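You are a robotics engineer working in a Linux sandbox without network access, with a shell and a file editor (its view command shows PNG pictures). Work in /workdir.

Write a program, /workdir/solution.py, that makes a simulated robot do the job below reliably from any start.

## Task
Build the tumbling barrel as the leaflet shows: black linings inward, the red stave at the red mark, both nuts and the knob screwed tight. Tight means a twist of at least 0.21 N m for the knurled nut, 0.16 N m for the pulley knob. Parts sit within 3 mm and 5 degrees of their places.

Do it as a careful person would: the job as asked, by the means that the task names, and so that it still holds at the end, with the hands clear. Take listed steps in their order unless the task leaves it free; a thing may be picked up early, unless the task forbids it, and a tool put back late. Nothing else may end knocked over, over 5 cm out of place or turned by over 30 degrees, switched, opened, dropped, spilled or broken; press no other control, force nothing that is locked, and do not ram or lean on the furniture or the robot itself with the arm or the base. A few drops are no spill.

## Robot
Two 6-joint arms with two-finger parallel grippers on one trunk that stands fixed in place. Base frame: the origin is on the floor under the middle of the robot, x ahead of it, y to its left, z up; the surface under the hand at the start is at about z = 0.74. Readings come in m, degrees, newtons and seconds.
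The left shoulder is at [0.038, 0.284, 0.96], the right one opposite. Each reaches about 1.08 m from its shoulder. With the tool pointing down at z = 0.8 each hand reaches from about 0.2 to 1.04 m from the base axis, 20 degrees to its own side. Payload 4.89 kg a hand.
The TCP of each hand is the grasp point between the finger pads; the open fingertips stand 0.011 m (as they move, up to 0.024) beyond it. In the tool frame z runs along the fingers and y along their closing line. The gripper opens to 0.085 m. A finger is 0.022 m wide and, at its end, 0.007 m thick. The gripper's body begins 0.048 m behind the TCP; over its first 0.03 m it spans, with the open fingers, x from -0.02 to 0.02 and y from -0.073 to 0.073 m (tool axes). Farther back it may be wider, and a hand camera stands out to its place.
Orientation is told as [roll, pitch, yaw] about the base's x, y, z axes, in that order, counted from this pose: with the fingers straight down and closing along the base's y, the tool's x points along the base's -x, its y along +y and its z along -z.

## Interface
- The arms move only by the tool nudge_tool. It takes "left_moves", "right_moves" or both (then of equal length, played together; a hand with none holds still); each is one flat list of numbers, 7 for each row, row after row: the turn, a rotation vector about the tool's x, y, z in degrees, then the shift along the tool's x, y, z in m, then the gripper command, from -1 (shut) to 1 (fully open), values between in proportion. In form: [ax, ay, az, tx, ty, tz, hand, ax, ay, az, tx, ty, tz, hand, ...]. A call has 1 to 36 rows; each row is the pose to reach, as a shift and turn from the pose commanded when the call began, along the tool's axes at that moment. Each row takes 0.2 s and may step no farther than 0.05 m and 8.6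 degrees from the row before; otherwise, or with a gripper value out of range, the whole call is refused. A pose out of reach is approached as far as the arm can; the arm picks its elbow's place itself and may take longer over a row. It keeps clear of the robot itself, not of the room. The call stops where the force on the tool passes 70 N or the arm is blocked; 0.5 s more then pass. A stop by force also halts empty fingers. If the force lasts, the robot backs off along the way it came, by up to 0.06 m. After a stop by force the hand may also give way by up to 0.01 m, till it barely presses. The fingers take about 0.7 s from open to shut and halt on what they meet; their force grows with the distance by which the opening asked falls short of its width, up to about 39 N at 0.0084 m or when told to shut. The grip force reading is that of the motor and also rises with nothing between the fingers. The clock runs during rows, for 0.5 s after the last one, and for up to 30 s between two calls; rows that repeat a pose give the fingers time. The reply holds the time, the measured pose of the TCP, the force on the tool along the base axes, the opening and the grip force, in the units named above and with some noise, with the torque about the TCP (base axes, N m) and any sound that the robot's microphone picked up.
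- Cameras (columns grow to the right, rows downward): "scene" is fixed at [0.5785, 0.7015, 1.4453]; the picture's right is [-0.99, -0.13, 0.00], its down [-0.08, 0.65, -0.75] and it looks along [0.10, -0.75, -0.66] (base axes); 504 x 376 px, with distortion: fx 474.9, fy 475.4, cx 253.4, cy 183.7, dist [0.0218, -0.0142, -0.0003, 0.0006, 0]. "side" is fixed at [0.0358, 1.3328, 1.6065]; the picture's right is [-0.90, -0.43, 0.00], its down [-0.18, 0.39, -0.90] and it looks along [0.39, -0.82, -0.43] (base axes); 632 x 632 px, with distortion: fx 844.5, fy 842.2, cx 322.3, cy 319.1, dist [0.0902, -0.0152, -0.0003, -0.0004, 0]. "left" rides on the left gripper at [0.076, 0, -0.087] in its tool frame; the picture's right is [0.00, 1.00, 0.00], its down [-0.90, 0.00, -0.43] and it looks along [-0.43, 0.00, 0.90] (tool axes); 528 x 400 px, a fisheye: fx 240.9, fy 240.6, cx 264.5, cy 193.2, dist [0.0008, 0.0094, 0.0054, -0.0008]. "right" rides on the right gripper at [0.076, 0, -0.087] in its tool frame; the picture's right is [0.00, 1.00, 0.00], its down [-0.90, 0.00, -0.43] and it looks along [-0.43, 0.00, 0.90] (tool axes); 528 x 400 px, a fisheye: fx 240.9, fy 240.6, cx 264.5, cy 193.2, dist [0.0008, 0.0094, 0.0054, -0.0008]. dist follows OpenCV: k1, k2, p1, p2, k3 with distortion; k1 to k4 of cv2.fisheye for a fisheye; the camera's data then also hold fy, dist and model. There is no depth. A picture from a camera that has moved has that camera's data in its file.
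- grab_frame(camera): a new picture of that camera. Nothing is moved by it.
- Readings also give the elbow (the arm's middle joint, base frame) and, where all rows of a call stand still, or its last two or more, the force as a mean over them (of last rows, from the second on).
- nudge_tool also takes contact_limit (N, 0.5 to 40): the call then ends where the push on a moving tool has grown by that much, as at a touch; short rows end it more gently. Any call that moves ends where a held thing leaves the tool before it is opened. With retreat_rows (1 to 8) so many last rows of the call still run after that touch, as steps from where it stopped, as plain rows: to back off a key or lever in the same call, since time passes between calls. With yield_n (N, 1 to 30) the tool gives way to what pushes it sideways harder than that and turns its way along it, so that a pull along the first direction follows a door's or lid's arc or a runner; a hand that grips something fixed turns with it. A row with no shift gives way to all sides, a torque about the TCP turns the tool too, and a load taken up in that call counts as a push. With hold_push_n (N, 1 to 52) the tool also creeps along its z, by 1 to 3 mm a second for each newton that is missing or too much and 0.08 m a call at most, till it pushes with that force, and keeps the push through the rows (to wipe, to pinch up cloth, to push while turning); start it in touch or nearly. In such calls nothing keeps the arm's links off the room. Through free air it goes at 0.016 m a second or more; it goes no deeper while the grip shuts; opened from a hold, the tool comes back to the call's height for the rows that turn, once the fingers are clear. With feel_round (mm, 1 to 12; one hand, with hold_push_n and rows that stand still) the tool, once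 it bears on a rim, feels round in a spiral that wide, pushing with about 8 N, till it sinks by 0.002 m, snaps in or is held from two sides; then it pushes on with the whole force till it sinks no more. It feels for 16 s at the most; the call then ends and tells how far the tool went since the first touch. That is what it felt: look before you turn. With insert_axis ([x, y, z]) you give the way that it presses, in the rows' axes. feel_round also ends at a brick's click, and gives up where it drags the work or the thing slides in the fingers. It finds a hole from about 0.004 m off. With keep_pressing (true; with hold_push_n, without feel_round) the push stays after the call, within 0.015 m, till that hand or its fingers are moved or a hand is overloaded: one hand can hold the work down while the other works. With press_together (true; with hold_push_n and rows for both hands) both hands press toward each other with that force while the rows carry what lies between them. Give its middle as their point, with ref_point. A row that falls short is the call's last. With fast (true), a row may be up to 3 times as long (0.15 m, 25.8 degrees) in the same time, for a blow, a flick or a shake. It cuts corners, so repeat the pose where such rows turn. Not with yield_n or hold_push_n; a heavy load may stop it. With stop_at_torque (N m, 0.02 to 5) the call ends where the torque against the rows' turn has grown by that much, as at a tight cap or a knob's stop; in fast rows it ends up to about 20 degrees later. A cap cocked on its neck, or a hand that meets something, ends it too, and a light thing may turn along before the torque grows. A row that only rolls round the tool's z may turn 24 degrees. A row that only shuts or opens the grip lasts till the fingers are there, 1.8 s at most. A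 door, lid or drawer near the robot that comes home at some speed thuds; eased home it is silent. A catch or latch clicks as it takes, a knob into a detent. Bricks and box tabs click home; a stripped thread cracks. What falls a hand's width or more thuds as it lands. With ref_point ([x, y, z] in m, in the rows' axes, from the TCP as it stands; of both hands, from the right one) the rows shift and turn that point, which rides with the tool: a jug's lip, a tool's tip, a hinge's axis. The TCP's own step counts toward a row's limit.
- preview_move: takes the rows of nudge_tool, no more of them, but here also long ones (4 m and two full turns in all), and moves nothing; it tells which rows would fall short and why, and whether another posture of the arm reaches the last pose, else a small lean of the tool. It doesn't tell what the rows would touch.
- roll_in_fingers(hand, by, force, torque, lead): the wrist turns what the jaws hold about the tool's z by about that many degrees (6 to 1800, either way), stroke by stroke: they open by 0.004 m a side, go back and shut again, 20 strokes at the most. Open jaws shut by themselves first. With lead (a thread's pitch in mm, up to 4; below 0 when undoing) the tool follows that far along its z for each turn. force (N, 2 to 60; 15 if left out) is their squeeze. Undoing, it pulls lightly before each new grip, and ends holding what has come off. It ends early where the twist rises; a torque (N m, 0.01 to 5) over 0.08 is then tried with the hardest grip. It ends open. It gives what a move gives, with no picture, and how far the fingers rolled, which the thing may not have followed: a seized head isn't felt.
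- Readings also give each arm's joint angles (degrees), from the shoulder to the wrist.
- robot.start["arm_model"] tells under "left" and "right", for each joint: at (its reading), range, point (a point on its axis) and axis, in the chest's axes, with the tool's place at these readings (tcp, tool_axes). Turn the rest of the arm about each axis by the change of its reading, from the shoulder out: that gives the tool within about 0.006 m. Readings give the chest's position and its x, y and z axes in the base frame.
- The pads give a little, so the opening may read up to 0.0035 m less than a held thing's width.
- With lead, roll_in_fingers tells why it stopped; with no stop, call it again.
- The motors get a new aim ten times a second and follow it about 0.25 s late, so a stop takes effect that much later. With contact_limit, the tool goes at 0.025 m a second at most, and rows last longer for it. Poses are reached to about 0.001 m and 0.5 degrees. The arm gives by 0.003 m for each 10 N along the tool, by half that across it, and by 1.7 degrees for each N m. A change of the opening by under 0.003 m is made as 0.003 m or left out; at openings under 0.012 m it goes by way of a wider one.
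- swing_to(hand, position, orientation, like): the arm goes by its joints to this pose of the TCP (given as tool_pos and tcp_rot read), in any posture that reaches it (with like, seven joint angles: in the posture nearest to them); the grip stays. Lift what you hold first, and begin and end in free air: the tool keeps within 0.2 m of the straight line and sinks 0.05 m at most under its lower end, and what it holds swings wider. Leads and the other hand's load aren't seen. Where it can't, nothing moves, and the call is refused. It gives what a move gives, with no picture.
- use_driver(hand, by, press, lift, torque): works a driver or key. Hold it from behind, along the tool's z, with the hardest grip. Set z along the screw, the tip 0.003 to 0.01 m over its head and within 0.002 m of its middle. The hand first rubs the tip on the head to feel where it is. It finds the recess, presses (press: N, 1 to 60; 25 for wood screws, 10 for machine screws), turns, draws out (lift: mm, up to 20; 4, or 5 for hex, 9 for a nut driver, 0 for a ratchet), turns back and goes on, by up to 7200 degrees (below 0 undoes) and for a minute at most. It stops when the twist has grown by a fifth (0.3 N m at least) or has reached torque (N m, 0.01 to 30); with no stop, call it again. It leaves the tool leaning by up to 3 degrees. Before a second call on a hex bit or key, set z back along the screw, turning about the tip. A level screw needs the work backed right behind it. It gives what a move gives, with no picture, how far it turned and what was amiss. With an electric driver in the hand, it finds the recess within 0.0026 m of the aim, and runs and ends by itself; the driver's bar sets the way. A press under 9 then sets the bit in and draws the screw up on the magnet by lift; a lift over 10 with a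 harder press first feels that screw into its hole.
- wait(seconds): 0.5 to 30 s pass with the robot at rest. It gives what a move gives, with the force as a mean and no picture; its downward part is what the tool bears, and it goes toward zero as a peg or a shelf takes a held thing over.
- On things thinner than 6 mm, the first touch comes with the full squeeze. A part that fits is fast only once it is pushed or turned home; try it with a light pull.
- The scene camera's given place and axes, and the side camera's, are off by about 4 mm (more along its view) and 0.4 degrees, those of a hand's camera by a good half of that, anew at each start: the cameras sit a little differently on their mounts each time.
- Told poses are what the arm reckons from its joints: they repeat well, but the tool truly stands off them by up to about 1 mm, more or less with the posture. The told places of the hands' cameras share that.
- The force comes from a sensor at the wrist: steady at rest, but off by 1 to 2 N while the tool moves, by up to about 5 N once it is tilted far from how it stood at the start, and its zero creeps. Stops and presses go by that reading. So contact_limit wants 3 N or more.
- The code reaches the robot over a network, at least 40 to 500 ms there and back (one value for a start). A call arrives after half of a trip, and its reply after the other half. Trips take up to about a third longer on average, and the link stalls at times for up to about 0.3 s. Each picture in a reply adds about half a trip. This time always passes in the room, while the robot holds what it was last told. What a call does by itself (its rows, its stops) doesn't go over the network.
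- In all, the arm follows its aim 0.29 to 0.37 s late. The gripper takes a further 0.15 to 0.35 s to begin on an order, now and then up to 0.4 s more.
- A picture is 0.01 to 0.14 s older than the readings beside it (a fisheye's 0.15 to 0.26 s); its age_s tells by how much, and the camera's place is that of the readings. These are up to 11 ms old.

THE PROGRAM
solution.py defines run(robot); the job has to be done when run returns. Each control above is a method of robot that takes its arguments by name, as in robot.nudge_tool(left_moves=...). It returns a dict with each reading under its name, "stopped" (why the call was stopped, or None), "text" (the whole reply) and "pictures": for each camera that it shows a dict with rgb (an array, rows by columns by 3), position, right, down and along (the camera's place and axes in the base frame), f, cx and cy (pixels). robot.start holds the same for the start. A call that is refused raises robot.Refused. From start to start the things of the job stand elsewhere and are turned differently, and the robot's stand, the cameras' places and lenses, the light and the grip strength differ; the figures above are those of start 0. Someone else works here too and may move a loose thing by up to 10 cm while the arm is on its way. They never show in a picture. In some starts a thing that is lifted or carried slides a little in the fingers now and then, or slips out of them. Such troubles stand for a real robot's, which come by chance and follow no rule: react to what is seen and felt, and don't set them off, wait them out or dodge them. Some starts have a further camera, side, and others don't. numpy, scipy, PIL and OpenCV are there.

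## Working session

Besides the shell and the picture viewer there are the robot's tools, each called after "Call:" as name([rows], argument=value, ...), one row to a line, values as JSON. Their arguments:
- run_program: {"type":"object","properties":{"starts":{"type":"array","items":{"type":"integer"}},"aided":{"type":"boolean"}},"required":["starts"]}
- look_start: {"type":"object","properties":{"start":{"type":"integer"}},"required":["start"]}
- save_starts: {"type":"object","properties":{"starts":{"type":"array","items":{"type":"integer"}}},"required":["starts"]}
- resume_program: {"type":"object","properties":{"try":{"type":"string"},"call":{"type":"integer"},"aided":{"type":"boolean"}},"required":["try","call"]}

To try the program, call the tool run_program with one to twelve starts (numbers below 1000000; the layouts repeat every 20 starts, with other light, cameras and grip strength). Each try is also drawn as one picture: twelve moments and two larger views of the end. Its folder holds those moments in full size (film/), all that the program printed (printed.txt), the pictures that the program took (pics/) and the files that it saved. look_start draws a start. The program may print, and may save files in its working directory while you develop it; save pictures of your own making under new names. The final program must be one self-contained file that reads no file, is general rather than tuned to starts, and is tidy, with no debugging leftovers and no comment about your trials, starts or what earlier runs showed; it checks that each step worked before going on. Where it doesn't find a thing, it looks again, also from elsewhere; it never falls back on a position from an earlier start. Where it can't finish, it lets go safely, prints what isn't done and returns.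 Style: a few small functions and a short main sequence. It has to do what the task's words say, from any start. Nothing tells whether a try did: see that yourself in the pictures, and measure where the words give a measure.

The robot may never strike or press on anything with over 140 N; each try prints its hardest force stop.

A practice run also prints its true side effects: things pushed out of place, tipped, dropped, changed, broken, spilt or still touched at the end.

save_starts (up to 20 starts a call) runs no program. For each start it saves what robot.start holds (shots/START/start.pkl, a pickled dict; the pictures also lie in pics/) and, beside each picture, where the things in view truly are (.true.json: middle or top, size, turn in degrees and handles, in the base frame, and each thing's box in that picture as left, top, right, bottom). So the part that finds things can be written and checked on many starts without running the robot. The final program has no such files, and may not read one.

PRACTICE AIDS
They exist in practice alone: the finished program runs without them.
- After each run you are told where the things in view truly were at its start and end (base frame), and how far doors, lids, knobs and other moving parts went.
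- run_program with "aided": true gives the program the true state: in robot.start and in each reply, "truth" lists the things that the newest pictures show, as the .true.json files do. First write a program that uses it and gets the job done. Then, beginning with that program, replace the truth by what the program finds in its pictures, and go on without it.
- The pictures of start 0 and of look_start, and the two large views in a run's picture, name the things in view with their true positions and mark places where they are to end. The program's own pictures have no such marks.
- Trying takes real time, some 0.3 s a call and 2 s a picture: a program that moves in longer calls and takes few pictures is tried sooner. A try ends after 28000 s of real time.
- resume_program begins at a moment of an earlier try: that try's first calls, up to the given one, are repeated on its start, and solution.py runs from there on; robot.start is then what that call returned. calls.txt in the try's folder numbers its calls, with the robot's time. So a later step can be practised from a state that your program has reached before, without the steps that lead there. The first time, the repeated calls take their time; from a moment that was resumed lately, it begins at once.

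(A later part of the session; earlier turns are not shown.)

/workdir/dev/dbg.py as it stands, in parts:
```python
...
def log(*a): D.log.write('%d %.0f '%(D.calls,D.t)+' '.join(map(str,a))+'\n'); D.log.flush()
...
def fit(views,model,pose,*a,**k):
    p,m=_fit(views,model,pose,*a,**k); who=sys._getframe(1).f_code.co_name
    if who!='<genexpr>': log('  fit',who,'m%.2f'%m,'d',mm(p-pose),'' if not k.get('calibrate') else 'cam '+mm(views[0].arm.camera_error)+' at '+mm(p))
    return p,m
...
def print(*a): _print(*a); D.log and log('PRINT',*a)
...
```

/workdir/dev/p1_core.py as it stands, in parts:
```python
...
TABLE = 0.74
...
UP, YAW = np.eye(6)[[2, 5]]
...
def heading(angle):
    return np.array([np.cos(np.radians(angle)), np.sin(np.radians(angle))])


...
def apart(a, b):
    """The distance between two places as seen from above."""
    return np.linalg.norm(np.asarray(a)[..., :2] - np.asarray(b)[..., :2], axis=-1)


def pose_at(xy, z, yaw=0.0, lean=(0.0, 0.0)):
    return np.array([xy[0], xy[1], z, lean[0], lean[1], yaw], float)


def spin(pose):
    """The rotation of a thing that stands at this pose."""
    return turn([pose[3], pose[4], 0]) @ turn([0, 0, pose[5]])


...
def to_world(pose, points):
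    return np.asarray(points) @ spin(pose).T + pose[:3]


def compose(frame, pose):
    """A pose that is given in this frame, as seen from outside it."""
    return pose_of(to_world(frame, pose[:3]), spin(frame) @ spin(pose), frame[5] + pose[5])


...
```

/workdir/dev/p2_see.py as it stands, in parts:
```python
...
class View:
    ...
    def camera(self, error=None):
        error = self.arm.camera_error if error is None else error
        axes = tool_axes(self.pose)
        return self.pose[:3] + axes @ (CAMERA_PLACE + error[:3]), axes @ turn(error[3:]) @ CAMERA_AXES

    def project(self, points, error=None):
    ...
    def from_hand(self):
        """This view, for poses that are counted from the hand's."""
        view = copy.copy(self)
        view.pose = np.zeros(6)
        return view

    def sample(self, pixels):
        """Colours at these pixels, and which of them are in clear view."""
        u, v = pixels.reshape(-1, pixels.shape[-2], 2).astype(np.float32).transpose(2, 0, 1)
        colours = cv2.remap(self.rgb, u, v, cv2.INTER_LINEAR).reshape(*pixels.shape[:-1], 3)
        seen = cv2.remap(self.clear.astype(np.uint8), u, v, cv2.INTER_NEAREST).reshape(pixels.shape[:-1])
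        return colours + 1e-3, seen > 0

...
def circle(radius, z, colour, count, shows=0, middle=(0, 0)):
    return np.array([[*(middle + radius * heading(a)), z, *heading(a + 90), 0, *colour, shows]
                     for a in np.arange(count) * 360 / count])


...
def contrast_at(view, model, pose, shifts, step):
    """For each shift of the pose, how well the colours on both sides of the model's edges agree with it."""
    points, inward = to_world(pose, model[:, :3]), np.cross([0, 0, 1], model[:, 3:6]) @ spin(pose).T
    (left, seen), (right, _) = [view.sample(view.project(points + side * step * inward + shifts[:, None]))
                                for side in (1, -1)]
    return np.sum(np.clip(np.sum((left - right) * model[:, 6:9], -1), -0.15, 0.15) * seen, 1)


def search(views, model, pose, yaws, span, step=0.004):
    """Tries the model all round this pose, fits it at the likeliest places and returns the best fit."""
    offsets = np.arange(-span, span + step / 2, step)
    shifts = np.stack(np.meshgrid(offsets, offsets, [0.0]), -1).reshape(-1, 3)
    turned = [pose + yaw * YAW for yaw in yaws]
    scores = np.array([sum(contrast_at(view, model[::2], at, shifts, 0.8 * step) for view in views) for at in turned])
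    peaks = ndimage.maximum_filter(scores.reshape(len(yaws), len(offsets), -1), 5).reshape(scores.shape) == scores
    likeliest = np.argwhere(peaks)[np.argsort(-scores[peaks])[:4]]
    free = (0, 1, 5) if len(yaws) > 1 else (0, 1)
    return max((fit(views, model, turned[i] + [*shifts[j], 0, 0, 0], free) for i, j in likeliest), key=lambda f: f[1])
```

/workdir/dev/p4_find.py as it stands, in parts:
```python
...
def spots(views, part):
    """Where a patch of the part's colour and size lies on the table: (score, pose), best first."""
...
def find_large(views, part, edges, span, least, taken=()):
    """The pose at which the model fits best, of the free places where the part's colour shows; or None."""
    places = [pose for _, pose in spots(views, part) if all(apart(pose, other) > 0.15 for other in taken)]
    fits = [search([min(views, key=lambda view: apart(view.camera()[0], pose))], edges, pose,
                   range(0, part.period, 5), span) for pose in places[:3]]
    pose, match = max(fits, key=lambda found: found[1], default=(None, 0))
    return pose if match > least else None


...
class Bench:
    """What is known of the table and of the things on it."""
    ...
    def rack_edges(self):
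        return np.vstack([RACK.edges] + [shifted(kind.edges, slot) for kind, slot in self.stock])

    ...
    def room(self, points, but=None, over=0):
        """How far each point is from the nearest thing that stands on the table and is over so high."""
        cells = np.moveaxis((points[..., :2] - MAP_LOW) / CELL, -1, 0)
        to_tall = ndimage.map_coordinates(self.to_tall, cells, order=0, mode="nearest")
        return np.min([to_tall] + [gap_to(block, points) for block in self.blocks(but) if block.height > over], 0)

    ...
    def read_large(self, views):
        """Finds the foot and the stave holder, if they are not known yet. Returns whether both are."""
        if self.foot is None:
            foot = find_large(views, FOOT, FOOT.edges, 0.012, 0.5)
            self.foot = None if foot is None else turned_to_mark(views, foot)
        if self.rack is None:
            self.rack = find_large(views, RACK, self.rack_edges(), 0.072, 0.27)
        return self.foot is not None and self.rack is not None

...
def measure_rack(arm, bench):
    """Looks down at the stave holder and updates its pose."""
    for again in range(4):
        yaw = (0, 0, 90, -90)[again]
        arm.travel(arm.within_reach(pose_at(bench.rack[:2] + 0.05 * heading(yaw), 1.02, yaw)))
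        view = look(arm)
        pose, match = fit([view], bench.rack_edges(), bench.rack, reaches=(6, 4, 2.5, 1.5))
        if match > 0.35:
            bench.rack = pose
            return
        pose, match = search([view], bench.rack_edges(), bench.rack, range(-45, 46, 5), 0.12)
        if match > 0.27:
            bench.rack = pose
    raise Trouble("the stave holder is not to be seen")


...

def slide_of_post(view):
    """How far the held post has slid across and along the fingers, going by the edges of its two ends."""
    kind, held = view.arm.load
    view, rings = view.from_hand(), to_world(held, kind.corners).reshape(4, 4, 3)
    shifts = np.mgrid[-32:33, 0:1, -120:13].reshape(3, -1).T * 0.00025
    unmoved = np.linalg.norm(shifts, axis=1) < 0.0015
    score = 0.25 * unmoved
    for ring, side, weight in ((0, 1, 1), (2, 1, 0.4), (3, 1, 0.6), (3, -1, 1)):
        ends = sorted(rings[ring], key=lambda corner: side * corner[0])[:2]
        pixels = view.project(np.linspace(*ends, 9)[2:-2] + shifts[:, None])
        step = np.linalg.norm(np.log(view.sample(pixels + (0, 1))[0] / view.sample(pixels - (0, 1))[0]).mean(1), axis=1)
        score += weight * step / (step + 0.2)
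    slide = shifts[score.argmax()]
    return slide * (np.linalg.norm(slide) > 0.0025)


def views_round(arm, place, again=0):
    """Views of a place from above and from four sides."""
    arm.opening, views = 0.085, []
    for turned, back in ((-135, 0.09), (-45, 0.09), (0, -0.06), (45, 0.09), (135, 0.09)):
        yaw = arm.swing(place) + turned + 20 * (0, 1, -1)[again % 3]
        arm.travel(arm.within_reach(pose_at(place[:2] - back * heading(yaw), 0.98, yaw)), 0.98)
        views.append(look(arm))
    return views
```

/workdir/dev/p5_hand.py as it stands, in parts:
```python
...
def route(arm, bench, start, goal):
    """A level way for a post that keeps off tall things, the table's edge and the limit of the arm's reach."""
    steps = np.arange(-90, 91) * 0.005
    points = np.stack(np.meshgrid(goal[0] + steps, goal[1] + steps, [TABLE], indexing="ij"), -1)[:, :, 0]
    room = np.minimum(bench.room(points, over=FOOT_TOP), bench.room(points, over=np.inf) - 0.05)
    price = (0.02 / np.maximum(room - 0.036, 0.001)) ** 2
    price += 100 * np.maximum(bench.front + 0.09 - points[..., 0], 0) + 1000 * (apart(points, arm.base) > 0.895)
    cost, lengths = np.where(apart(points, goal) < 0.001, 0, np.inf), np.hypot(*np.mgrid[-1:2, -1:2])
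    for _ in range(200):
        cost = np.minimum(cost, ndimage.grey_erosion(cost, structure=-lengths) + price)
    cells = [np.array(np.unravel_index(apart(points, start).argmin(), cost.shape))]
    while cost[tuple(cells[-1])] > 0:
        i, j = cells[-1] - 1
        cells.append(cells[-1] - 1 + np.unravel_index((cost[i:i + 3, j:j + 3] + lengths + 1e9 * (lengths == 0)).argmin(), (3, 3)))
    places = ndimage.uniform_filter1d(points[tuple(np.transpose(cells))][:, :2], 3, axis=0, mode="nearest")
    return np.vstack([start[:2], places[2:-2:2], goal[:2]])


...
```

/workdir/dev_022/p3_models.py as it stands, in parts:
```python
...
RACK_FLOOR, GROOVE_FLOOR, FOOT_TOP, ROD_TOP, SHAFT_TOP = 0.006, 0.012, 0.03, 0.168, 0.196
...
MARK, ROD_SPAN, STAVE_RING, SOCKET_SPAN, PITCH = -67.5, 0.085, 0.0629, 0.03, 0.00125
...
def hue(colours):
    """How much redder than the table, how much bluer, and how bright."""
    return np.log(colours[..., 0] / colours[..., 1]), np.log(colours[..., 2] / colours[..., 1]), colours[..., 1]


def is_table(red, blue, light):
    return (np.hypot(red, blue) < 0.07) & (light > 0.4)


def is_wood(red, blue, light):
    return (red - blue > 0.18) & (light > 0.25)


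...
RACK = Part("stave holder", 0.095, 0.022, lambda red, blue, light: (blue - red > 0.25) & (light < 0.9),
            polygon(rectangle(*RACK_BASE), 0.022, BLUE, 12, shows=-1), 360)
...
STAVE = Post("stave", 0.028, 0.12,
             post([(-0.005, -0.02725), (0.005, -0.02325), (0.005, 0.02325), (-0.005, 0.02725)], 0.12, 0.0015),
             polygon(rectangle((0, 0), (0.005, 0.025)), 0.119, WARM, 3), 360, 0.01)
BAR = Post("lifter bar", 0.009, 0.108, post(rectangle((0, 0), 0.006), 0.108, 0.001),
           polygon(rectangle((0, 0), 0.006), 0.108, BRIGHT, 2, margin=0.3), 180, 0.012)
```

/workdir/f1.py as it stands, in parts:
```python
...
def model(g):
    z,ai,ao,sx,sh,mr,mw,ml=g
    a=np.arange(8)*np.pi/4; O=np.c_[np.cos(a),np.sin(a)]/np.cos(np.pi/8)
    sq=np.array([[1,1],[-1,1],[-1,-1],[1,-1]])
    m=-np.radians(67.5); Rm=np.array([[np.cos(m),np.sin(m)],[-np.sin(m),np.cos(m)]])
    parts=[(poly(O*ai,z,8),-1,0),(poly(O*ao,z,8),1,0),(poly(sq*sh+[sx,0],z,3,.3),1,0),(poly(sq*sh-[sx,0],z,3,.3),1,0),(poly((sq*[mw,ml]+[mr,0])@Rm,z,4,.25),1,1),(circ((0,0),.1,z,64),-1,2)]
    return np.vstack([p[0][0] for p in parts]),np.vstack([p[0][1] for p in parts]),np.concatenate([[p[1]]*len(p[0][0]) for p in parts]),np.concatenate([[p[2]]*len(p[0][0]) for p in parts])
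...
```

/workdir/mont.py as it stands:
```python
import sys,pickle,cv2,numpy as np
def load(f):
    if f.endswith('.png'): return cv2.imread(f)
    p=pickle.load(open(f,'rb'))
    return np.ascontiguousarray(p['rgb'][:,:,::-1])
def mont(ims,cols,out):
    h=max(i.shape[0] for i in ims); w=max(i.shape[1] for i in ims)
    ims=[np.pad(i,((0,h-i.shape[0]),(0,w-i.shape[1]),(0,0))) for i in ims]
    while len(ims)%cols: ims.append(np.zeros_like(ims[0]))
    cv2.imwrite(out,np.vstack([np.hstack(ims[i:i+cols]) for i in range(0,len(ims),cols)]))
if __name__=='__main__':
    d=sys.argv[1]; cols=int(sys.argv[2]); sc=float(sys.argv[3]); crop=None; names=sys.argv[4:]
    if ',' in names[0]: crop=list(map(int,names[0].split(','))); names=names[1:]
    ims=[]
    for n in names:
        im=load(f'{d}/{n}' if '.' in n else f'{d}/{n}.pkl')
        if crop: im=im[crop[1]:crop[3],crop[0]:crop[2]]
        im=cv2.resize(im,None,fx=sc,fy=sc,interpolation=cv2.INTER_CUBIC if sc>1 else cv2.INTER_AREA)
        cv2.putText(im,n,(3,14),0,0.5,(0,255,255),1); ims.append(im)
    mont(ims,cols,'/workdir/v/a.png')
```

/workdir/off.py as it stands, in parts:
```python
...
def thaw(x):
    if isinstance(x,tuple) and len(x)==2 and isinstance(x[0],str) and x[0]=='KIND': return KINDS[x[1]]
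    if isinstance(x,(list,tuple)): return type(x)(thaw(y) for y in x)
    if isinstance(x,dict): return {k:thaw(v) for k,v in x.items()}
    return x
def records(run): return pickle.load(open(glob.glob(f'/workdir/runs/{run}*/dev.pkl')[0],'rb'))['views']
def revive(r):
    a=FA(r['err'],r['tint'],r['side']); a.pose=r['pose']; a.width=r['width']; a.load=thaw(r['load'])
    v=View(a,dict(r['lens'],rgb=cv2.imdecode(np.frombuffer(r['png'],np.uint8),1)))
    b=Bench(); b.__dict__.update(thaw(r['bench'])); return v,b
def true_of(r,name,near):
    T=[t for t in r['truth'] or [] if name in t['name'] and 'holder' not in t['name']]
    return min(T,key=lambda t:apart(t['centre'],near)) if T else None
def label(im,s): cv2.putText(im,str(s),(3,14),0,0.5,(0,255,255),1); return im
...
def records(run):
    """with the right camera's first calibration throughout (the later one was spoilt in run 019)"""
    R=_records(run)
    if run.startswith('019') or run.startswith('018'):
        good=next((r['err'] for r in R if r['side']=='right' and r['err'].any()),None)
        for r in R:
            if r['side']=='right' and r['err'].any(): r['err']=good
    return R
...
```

```bash
cd /workdir; cat > f33.py <<'E'
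from off import *
import time
def truth_rack(R):
    for r in R:
        T=[t for t in r['truth'] or [] if 'stave' in t['name'] and 'holder' not in t['name']]
        if len(T)==8: return np.mean([t['centre'] for t in T],0)
def search2(views, model, pose, yaws, span, step=0.004):
    offsets = np.arange(-span, span + step / 2, step)
    shifts = np.stack(np.meshgrid(offsets, offsets, [0.0]), -1).reshape(-1, 3)
    turned = [pose + yaw * YAW for yaw in yaws]
    scores = np.array([sum(contrast_at(view, model[::2], at, shifts, 0.8 * step) for view in views) for at in turned])
    peaks = ndimage.maximum_filter(scores.reshape(len(yaws), len(offsets), -1), 5).reshape(scores.shape) == scores
    likeliest = np.argwhere(peaks)[np.argsort(-scores[peaks])[:4]]
    return [(fit(views, model, turned[i] + [*shifts[j], 0, 0, 0], (0,1,2,5)),scores[i,j]) for i, j in likeliest]
def one(run):
    R=records(run); tr=truth_rack(R[:8])
    S=[r for r in R[:6] if r['who']=='overview']
    for r in S: r['err']=np.zeros(6)
    V=[revive(r)[0] for r in S]; b=Bench(); E=b.rack_edges(); out=run
    places=[p for _,p in spots(V,RACK)][:3]
    F=[f for p in places for f in search2(sorted(V,key=lambda v:apart(v.camera()[0],p))[:1],E,p,range(0,360,5),.08)]
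    for (p,m),s in sorted(F,key=lambda f:-f[0][1])[:4]: out+=' | %4.0f z%3.0f m%.2f s%.1f'%(apart(p,tr)*1000,p[2]*1000-740,m,s)
    return out
from multiprocessing import Pool
if __name__=='__main__':
  with Pool(2) as P:
    for o in P.map(one,['019_start0','028_start0','019_start1','019_start4','019_start7','022_start12','022_start16','028_start10']): print(o)
E
OMP_NUM_THREADS=1 python3 f33.py
```

```text
019_start0 |    5 z  7 m0.49 s7.8 |   54 z  8 m0.39 s4.7 |   46 z  8 m0.32 s4.4 |    5 z  6 m0.30 s6.5
028_start0 |    5 z  7 m0.52 s8.2 |   53 z  8 m0.39 s5.0 |    5 z  6 m0.33 s6.4 |   47 z  8 m0.31 s4.8
019_start1 |    4 z -6 m0.53 s8.9 |   47 z -5 m0.34 s5.3 |   53 z -5 m0.33 s4.4 |    3 z -5 m0.31 s6.8
019_start4 |    3 z  1 m0.50 s7.9 |   47 z  1 m0.34 s5.7 |    3 z  1 m0.32 s6.3 |   48 z  2 m0.27 s5.1
019_start7 |    6 z  1 m0.46 s7.8 |   45 z  1 m0.31 s6.4 |    6 z  1 m0.26 s5.7 |   45 z  1 m0.20 s5.6
022_start12 |    1 z -4 m0.57 s9.0 |    1 z -4 m0.38 s6.6 |   50 z -3 m0.36 s6.2 |   49 z -2 m0.34 s6.1
022_start16 |    2 z -3 m0.51 s6.8 |    2 z -3 m0.30 s4.8 |   51 z -2 m0.26 s5.4 |  281 z 22 m0.20 s1.8
028_start10 |    5 z  4 m0.58 s6.1 |    6 z  3 m0.38 s5.6 |   45 z  4 m0.29 s4.9 |   45 z -0 m0.20 s4.5
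```

```bash
cd /workdir; python3 - <<'E'
def sub(p,a,b):
    s=open(p).read(); assert s.count(a)==1,(p,a,s.count(a)); open(p,'w').write(s.replace(a,b))
sub('dev/p2_see.py','def search(views, model, pose, yaws, span, step=0.004):','def search(views, model, pose, yaws, span, step=0.004, free=(0, 1)):')
sub('dev/p2_see.py','    free = (0, 1, 5) if len(yaws) > 1 else (0, 1)\n','    free += (5,) * (len(yaws) > 1)\n')
sub('dev/p4_find.py','''                   range(0, part.period, 5), span) for pose in places[:3]]
    pose, match = max(fits, key=lambda found: found[1], default=(None, 0))
    return pose if match > least else None''','''                   range(0, part.period, 5), span, free=(0, 1, 2)) for pose in places[:3]]
    pose, match = max(fits, key=lambda found: found[1], default=(None, 0))
    return pose_at(pose, TABLE, pose[5]) if match > least else None''')
sub('dev/p4_find.py','self.rack_edges(), 0.072, 0.27)','self.rack_edges(), 0.088, 0.33)')
sub('dev/p4_find.py','''        if match > 0.35:
            bench.rack = pose
            return''','''        if match > 0.43:
            bench.rack = pose
            return''')
sub('dev/p4_find.py','        if match > 0.27:\n','        if match > 0.33:\n')
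s=open('dev/p4_find.py').read()
a=s.index('def slide_of_post'); b=s.index('def views_round')
s=s[:a]+'''def slide_of_post(view):
    """How far the held post has slid along the fingers, going by the edges of its two ends."""
    kind, held = view.arm.load
    view, rings = view.from_hand(), to_world(held, kind.corners).reshape(4, 4, 3)
    shifts = np.mgrid[-6:7, 0:1, -128:13].reshape(3, -1).T * 0.00025
    score = 0.2 * (np.abs(shifts[:, 2]) < 0.0015)
    for ring, side, weight in ((0, 1, 0.7), (2, 1, 0.4), (3, 1, 0.6), (3, -1, 1)):
        ends = sorted(rings[ring], key=lambda corner: side * corner[0])[:2]
        pixels = view.project(np.linspace(*ends, 9)[2:-2] + shifts[:, None])
        step = np.linalg.norm(np.log(view.sample(pixels + (0, 1))[0] / view.sample(pixels - (0, 1))[0]).mean(1), axis=1)
        score += weight * step / (step + 0.2)
    slide = shifts[score.argmax(), 2]
    return slide * (abs(slide) > 0.0025)


'''+s[b:]
open('dev/p4_find.py','w').write(s)
E
cat > f30.py <<'E'
from off import *
out=[]
for run in sys.argv[1:]:
    for r in records(run):
        if r['load'] is None or r['load'][0][1] not in('stave','lifter bar') or r['who'] not in('carry_post',): continue
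        v,b=revive(r); k,held=v.arm.load; held=held.copy(); held[0]=0; held[2]=0.011-k.height; v.arm.load=k,held
        c=to_world(compose(v.pose,held),[0,0,k.height/2]); t=true_of(r,k.name,c)
        if t is None: continue
        off=((t['centre']-c)@spin(v.pose))*1000
        if np.abs(off).max()>35: continue
        e=slide_of_post(v)*1000; out.append(e-off[2])
        if abs(e-off[2])>2 or abs(off[2])>4: print(run,r['n'],k.name,'true',off.round(1),'est',e)
print(len(out),np.mean(out),np.std(out))
E
python3 f30.py $(ls runs | grep -E "^02[678]")
```

```text
026_start19 43 stave true [ 0.9 -0.4 -3.1] est -0.0
026_start19 44 stave true [ 0.7  0.4 -3.7] est -0.0
026_start19 60 stave true [ 1.1  0.3 -6.4] est -5.5
026_start19 61 stave true [ 1.   0.2 -6.5] est -4.75
028_start10 30 stave true [-0.   1.4 -6.7] est -6.500000000000001
028_start10 31 stave true [-0.3  1.2 -7.6] est -6.0
028_start10 35 stave true [ 1.2  0.6 -5.4] est -4.25
028_start15 33 stave true [-1.1  0.2 -5.5] est 0.0
028_start15 34 stave true [-0.7  0.  -5.9] est -5.5
028_start15 49 stave true [ -0.2   0.1 -15.8] est -14.25
028_start15 50 stave true [ -0.4  -0.3 -16.1] est -14.750000000000002
028_start15 51 stave true [ -0.1   0.1 -16.5] est -14.750000000000002
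028_start15 52 stave true [  0.    0.2 -16.6] est -14.750000000000002
028_start15 59 stave true [  1.3  -0.  -15.5] est -12.5
028_start15 60 stave true [  1.9  -0.2 -23.2] est -19.5
028_start19 64 stave true [ 0.7  0.2 -3.6] est -0.0
028_start19 65 stave true [ 0.6  0.6 -3.8] est -0.0
028_start4 35 stave true [ -0.1  -0.4 -17.8] est -16.25
028_start4 36 stave true [  0.2  -0.3 -17.5] est -13.5
028_start4 37 stave true [  0.1  -0.2 -17. ] est -16.75
028_start4 38 stave true [  0.3   0.2 -18. ] est -17.5
028_start4 39 stave true [  0.8   0.2 -17.2] est -13.25
028_start4 61 stave true [  0.5   0.6 -14.9] est 0.0
028_start7 52 stave true [-0.6  0.7 -5.4] est -4.500000000000001
028_start7 53 stave true [-1.   0.4 -5.3] est -4.500000000000001
302 0.07517228216727709 1.2384377504355348
```

```bash
cd /workdir; cat > f31.py <<'E'
from off import *
ims=[]
for run,n,dz in (('028_start4',61,-14.9),('028_start4',36,-17.5),('028_start15',33,-5.5),('028_start15',60,-23.2)):
    r=records(run)[n]; v,b=revive(r)
    im=np.ascontiguousarray(v.lens['rgb'][:,:,::-1]).copy()
    lo=np.array([190,110]); hi=np.array([340,380]); sc=3
    im=cv2.resize(im[lo[1]:hi[1],lo[0]:hi[0]],None,fx=sc,fy=sc,interpolation=cv2.INTER_CUBIC)
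    im=(255*(im/255)**.7).astype(np.uint8)
    k,held=v.arm.load; held=held.copy(); held[0]=0
    for d,c in ((0,(0,0,255)),(dz,(0,255,0))):
        held[2]=0.011-k.height+d/1000
        for p in v.from_hand().project(to_world(held,k.corners)):
            cv2.circle(im,tuple(((p-lo+.5)*sc).astype(int)),2,c,-1)
    ims.append(label(im,run+' %d'%n))
mont(ims,4,'v/a.png')
E
python3 f31.py
```

```text
(no output)
```

View /workdir/v/a.png

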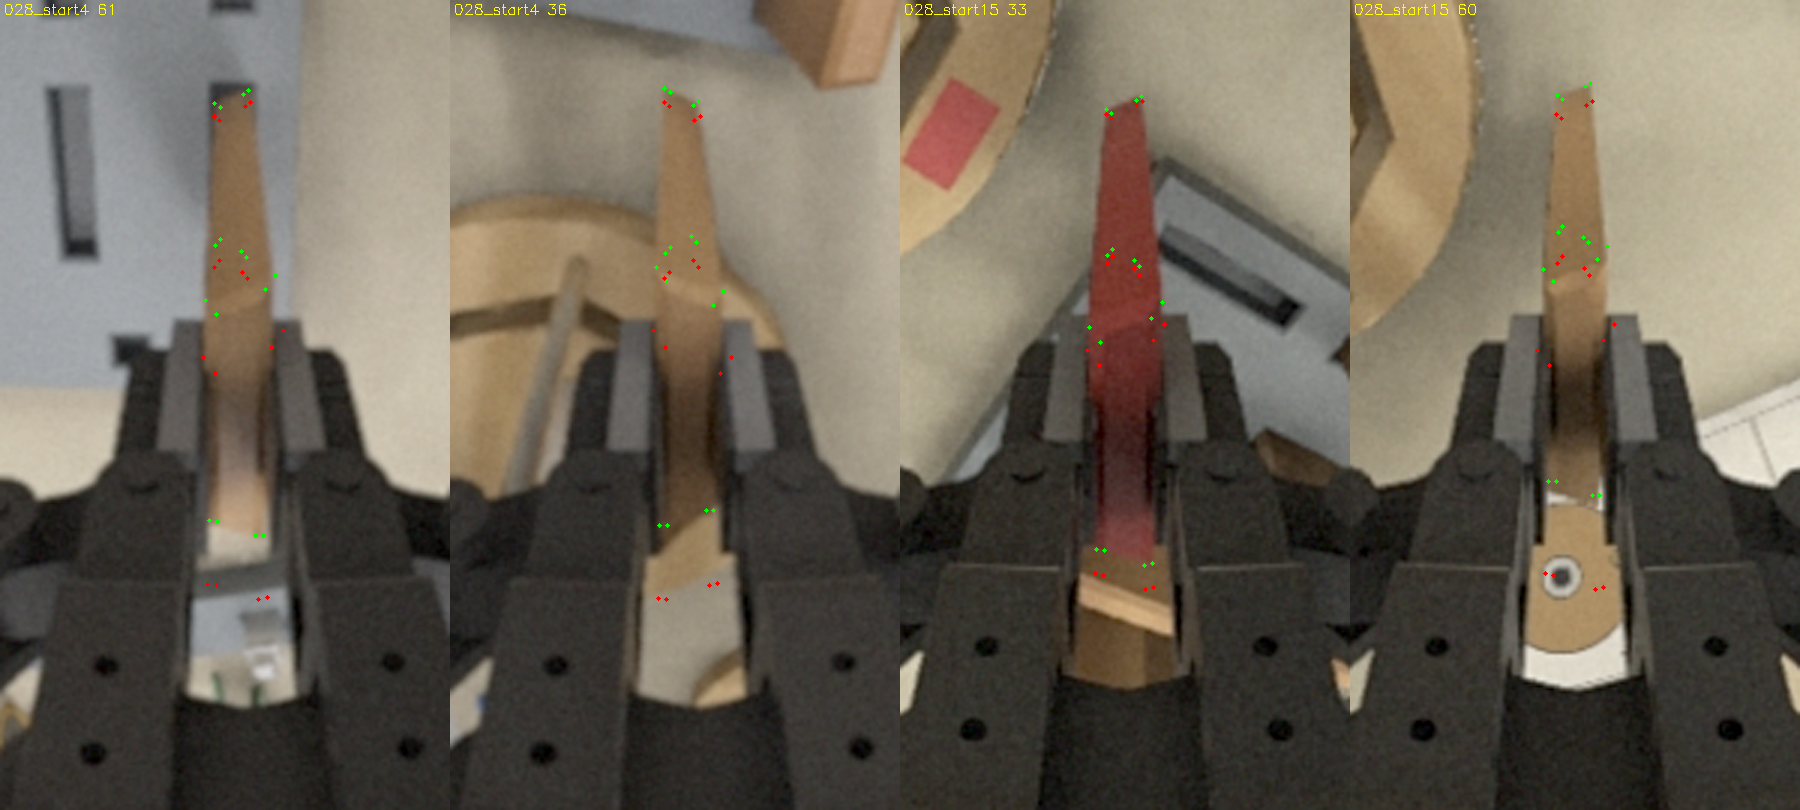

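```bash
cd /workdir; python3 - <<'E'
s=open('dev/p4_find.py').read()
a=s.index('def slide_of_post'); b=s.index('def views_round')
s=s[:a]+'''def slide_of_post(view):
    """How far the held post has slid along the fingers: its ends must show as edges, its top as plain."""
    kind, held = view.arm.load
    view, rings = view.from_hand(), to_world(held, kind.corners).reshape(4, 4, 3)
    shifts = np.mgrid[-4:5, 0:1, -64:7].reshape(3, -1).T * (0.0004, 0, 0.0005)

    def strength(ring, side, inward=0):
        ends = sorted(rings[ring] + (inward, 0, 0), key=lambda corner: side * corner[0])[:2]
        pixels = view.project(np.linspace(*ends, 9)[2:-2] + shifts[:, None])
        step = np.linalg.norm(np.log(view.sample(pixels + (0, 1))[0] / view.sample(pixels - (0, 1))[0]).mean(1), axis=1)
        return step / (step + 0.2)

    score = 0.7 * strength(0, 1) + 0.4 * strength(2, 1) + 0.6 * strength(3, 1) + strength(3, -1)
    score -= np.max([strength(3, -1, -inward) for inward in np.arange(0.004, np.ptp(rings[..., 0]) - 0.004, 0.001)], 0)
    slide = shifts[np.argmax(score + 0.15 * (np.abs(shifts[:, 2]) < 0.0015)), 2]
    return slide * (abs(slide) > 0.0025)


'''+s[b:]
open('dev/p4_find.py','w').write(s)
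E
python3 f30.py $(ls runs | grep -E "^02[678]") | awk '{print}' | cut -c1-80
```

```text
026_start19 43 stave true [ 0.9 -0.4 -3.1] est -0.0
026_start19 44 stave true [ 0.7  0.4 -3.7] est -0.0
026_start19 60 stave true [ 1.1  0.3 -6.4] est -6.0
026_start19 61 stave true [ 1.   0.2 -6.5] est -5.0
027_start16 15 lifter bar true [ 1.2  0.  -0.3] est 3.0
028_start10 30 stave true [-0.   1.4 -6.7] est -6.500000000000001
028_start10 31 stave true [-0.3  1.2 -7.6] est -6.0
028_start10 35 stave true [ 1.2  0.6 -5.4] est -4.500000000000001
028_start15 33 stave true [-1.1  0.2 -5.5] est -5.0
028_start15 34 stave true [-0.7  0.  -5.9] est -6.0
028_start15 42 stave true [1.  0.2 0.8] est 3.0
028_start15 49 stave true [ -0.2   0.1 -15.8] est -14.0
028_start15 50 stave true [ -0.4  -0.3 -16.1] est -15.0
028_start15 51 stave true [ -0.1   0.1 -16.5] est -15.0
028_start15 52 stave true [  0.    0.2 -16.6] est -14.0
028_start15 59 stave true [  1.3  -0.  -15.5] est -12.0
028_start15 60 stave true [  1.9  -0.2 -23.2] est -19.5
028_start19 56 stave true [ 0.9  0.5 -0.6] est 3.0
028_start19 64 stave true [ 0.7  0.2 -3.6] est -0.0
028_start19 65 stave true [ 0.6  0.6 -3.8] est -0.0
028_start4 35 stave true [ -0.1  -0.4 -17.8] est -16.5
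028_start4 36 stave true [  0.2  -0.3 -17.5] est -13.000000000000002
028_start4 37 stave true [  0.1  -0.2 -17. ] est -16.5
028_start4 38 stave true [  0.3   0.2 -18. ] est -17.0
028_start4 39 stave true [  0.8   0.2 -17.2] est -13.000000000000002
028_start4 61 stave true [  0.5   0.6 -14.9] est -6.500000000000001
028_start7 52 stave true [-0.6  0.7 -5.4] est -4.500000000000001
028_start7 53 stave true [-1.   0.4 -5.3] est -4.500000000000001
302 0.09917890468383335 1.029873387849649
```

```bash
cd /workdir; python3 - <<'E'
def sub(p,a,b):
    s=open(p).read(); assert s.count(a)==1,(p,a,s.count(a)); open(p,'w').write(s.replace(a,b))
sub('dev/p4_find.py','return slide * (abs(slide) > 0.0025)','return slide * (slide < -0.0025)')
sub('dev/p5_hand.py','''    price = (0.02 / np.maximum(room - 0.036, 0.001)) ** 2
    price += 100 * np.maximum(bench.front + 0.09 - points[..., 0], 0) + 1000 * (apart(points, arm.base) > 0.895)
''','''    price = np.exp((0.047 - room) / 0.004) + 100 * np.maximum(bench.front + 0.09 - points[..., 0], 0)
    price = np.pad((price + 1e4 * (apart(points, arm.base) > 0.895))[1:-1, 1:-1], 1, constant_values=np.inf)
''')
E
cat > f34.py <<'E'
from off import *
class A: base=np.array([.06,.42,.96])
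ims=[]
for run in ['028_start%d'%i for i in (3,4,7,9,10,15,19)]+['022_start%d'%i for i in (0,6,11,12,13,14,16,17,18)]+['019_start1','019_start5','018_start2','020_start8']:
    S=pickle.load(open(f'runs/{run}/dev.pkl','rb'))['states']
    if 3 not in S: continue
    b=Bench(); b.__dict__.update(thaw(S[3]['bench']))
    st=b.stock[2:]; st[1:]=sorted(st[1:],key=lambda s:apart(compose(b.rack,s[1]),b.foot)); b.stock[2:]=st
    seats=[(BAR,pose_at((x,0),GROOVE_FLOOR,90)) for x in (-SOCKET_SPAN,SOCKET_SPAN)]+[(STAVE,pose_at(STAVE_RING*heading(a),GROOVE_FLOOR,a+180)) for a in MARK+45*np.arange(8)]
    im=np.full((300,330,3),255,np.uint8); P=lambda p:(int((0.5-p[1])*400),int((1.1-p[0])*400))
    g=np.stack(np.meshgrid(1.1-np.arange(300)/400,0.5-np.arange(330)/400,[TABLE],indexing='ij'),-1)[:,:,0]
    im[b.room(g)<=0]=200; im[b.room(g,over=FOOT_TOP)<=0]=80; im[g[...,0]<b.front]=120
    out=[]
    for i,(k,seat) in enumerate(seats):
        _,slot=b.stock.pop(0); start=compose(b.rack,slot)
        goal=compose(b.foot,seat)+pose_at((0.045 if k is STAVE else .02)*heading(b.foot[5]+seat[5]+180+11*np.sign(seat[0]*seat[1])),0)
        W=route(A,b,start,goal); pts=np.insert(W,2,TABLE,1)
        out.append('%d/%d'%(b.room(pts,over=FOOT_TOP).min()*1000,np.linalg.norm(np.diff(W,axis=0),axis=1).sum()*100)+'!'*int(apart(W,A.base).max()>.897))
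        cv2.polylines(im,[np.array([P(p) for p in W])],False,tuple(int(c) for c in cv2.applyColorMap(np.uint8([[i*25]]),cv2.COLORMAP_JET)[0,0]))
        b.built.append((k,seat))
    print(run,*out); ims.append(label(im,run))
mont(ims,5,'v/a.png')
E
python3 f34.py
```

```text
028_start3 39/48 39/62 44/28 44/43 44/30 52/22 43/26 44/19 45/22 44/37
028_start4 39/63 39/56 44/26 44/50 45/31 52/30 44/29 44/19 44/20 44/26
028_start7 39/59 39/52 44/32 44/47 44/34 52/32 44/24 44/19 45/23 44/31
028_start9 39/61 39/53 44/22 38/45 44/32 44/23 44/25 44/19 45/22 44/23
028_start10 39/48 39/62 45/23 39/41 44/32 49/23 42/26 44/20 45/22 44/25
028_start15 39/65 39/56 45/9 44/17 45/35 49/48 44/51 35/63 45/28 44/20
028_start19 39/48 39/54 45/21 44/11 44/20 44/33 44/70 44/60 45/42 44/34
022_start0 39/39 39/60 44/22 44/46 45/29 52/23 44/28 44/18 44/21 44/32
022_start6 39/61 39/43 45/64 44/11 45/11 52/18 44/38 44/47 45/49 44/44
022_start11 39/60 39/52 45/24 40/40 45/27 52/29 43/26 44/16 45/19 44/25
022_start12 39/38 39/54 45/29 44/44 45/32 45/31 44/24 44/18 45/25 44/39
022_start13 39/73 39/64 45/26 44/43 45/35 52/28 44/31 44/22 45/25 44/38
022_start14 39/41 39/56 45/27 44/45 44/31 44/32 44/18 44/17 45/26 44/39
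022_start16 39/59 39/51 45/30 44/46 44/33 52/32 44/24 44/19 44/22 44/30
022_start17 39/50 39/64 45/26 43/43 45/31 46/30 33/30 44/19 44/21 44/28
022_start18 39/41 39/56 44/28 44/45 44/31 44/32 44/19 44/17 44/26 44/39
019_start1 39/54 39/65 38/47 38/28 45/12 52/11 44/24 44/35 45/46 44/54
019_start5 39/40 39/54 44/23 44/40 44/32 44/34 44/21 44/19 44/22 44/35
018_start2 39/60 39/52 44/30 44/48 45/35 48/33 44/26 44/21 44/23 44/30
020_start8 39/44 39/60 45/28 43/41 45/26 52/17 44/23 44/16 45/27 44/40
```

View /workdir/v/a.png

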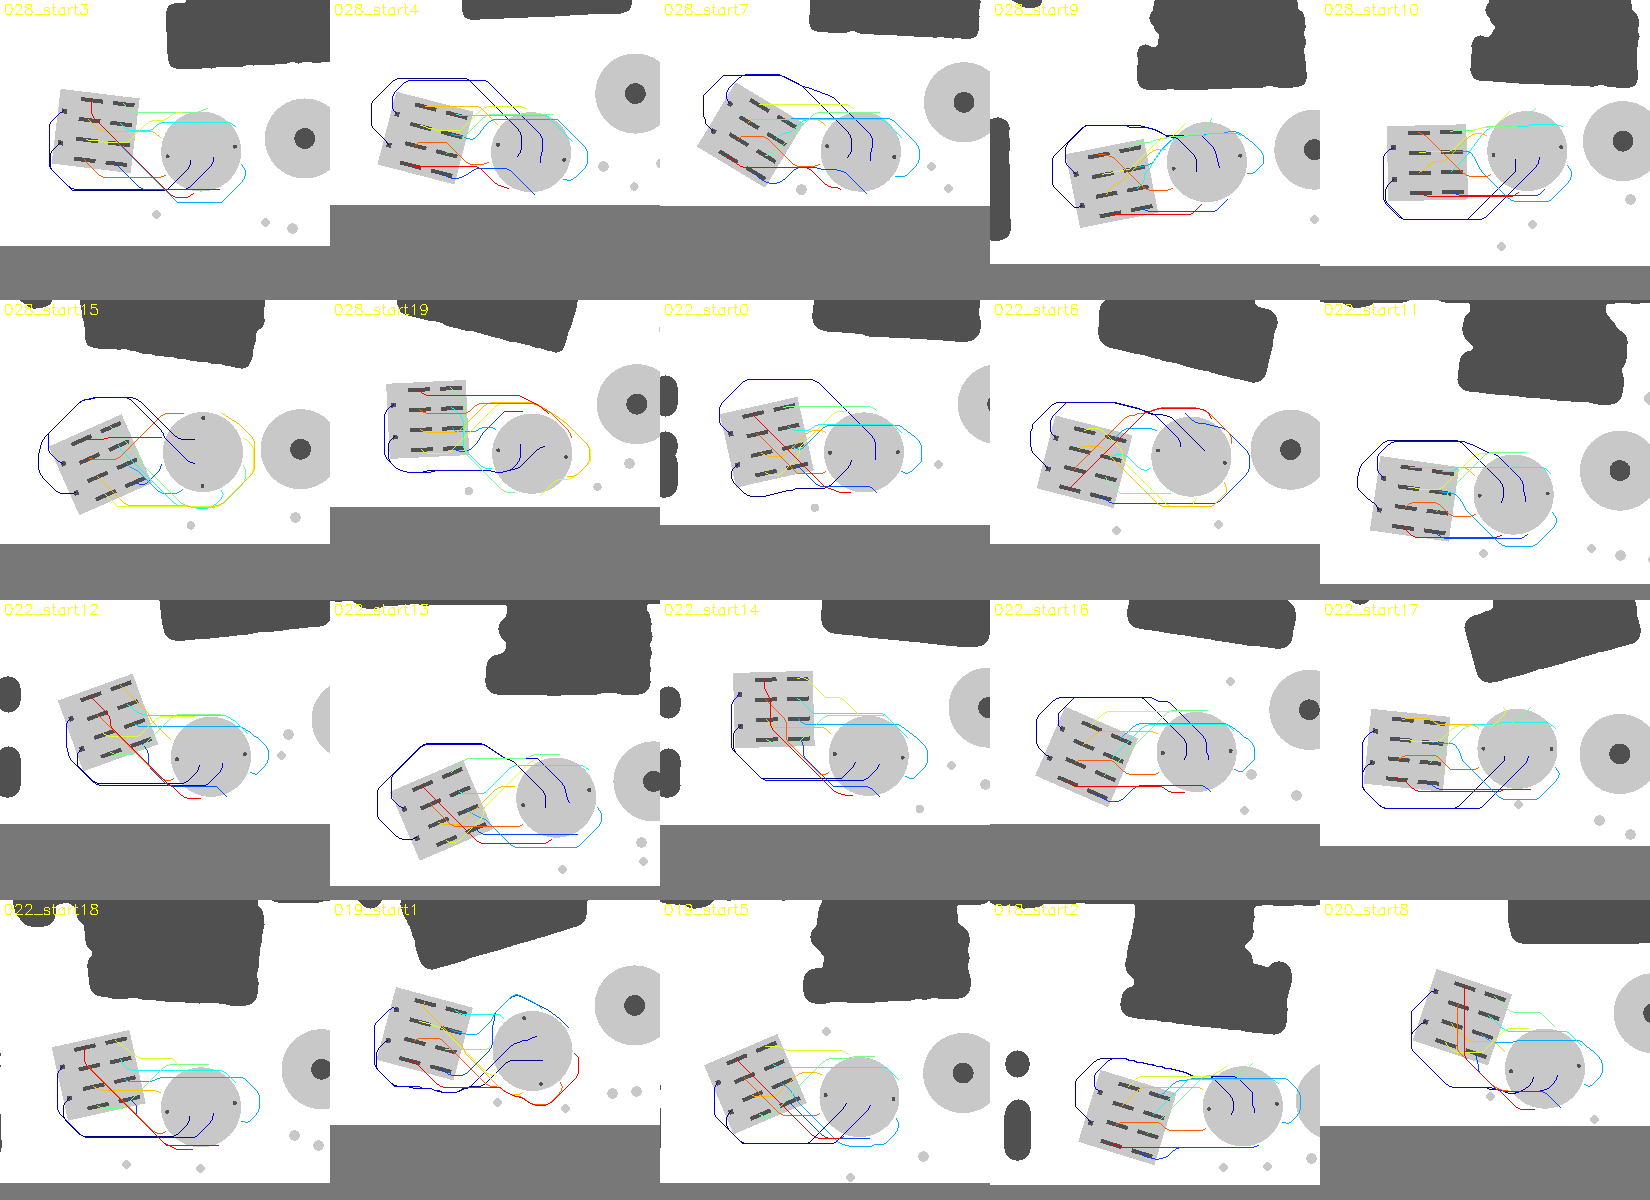

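```bash
cd /workdir; for r in $(ls runs | grep -E "^0(18|19|20|21|22)"); do echo "$r: last $(grep STEP runs/$r/log.txt | tail -1 | cut -d' ' -f4) $(grep 'PRINT Trouble' runs/$r/log.txt | sed 's/.*Trouble with //' | cut -c1-62 | tr '\n' '|' | cut -c1-330)"; done
```

```text
018_start2: last 26 
019_start0: last 18 
019_start1: last 21 
019_start4: last 21 
019_start5: last 21 
019_start7: last 21 
019_start9: last 19 
020_start3: last 27 a lifter bar: the lifter bar has slid in the fingers.|the spacer: the fingers missed the spacer.|
020_start6: last 3 a lifter bar: the lifter bar does not go home.|a lifter bar: the lifter bar does not go home.|a lifter bar: the lifter bar does not go home.|a lifter bar: the lifter bar does not go home.|a lifter bar: the lifter bar does not go home.|a lifter bar: the lifter bar does not go home.|
020_start8: last 27 
021_start3: last 23 
022_start0: last 12 a stave: the stave has slid in the fingers.|a stave: the stave has slid in the fingers.|a stave: something is in the way of the stave.|a stave: something is in the way of the stave.|a stave: the stave has slipped out of the fingers.|a stave: the stave does not go home.|
022_start10: last 12 a stave: the stave has slipped out of the fingers.|a stave: the stave has slid in the fingers.|
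022_start11: last 28 a stave: the stave has slid in the fingers.|a stave: the stave has slid in the fingers.|a stave: the stave has slid in the fingers.|
022_start12: last 28 bringing the foot within reach: the fingers missed the spacer.|the spacer: something is in the way to the spacer.|the spacer: something is in the way to the spacer.|
022_start13: last 28 the spacer: the spacer is no longer where it was.|
022_start14: last 28 
022_start15: last 28 a stave: the stave has slipped out of the fingers.|a stave: the stave has slipped out of the fingers.|a stave: the stave has slid in the fingers.|the nut: the nut has slipped out of the fingers.|the pulley: the pulley has slipped out of the fingers.|the pulley: the pulley has slid in the fingers.|
022_start16: last 28 
022_start17: last 28 
022_start18: last 28 a stave: the stave has slid in the fingers.|the spacer: the fingers missed the spacer.|the pulley: the pulley has slid in the fingers.|
022_start19: last 11 bringing the foot within reach: the fingers missed the spacer.|bringing the foot within reach: something is in the way to the|a stave: the stave has slid in the fingers.|a stave: the stave has slid in the fingers.|a stave: the stave has slid in the fingers.|a stave: the stave has slipped out of the fingers.|a stave: the stave ha
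022_start6: last 28 the spacer: the fingers missed the spacer.|
```

```bash
cd /workdir; cat > f35.py <<'E'
from off import *
ims=[]
for run,n in (('027_start11',21),('027_start11',32),('027_start17',31),('028_start19',34),('028_start19',32),('028_start15',67),('028_start4',64),('026_start15',None)):
    R=records(run); r=R[n] if n else [r for r in R if r['who']=='views_round'][1]
    v,b=revive(r); red,blue,light=hue(cv2.GaussianBlur(v.rgb,(0,0),.7))
    im=np.ascontiguousarray(v.lens['rgb'][:,:,::-1]).copy()
    m=np.zeros_like(im)+128
    m[is_table(red,blue,light)]=(90,120,90)
    m[is_wood(red,blue,light)]=(0,140,255)
    m[light<.25]=0
    m[(blue-red>.05)&(blue-red<.25)&(light>.45)]=(255,255,255)
    m[(blue-red>=.25)&(light>.25)]=(255,0,0)
    m[~v.clear]//=3
    ims+= [label(im,run+' %d'%r['n'])[:330,40:490],m[:330,40:490]]
mont(ims,4,'v/a.png')
E
python3 f35.py
```

```text
(no output)
```

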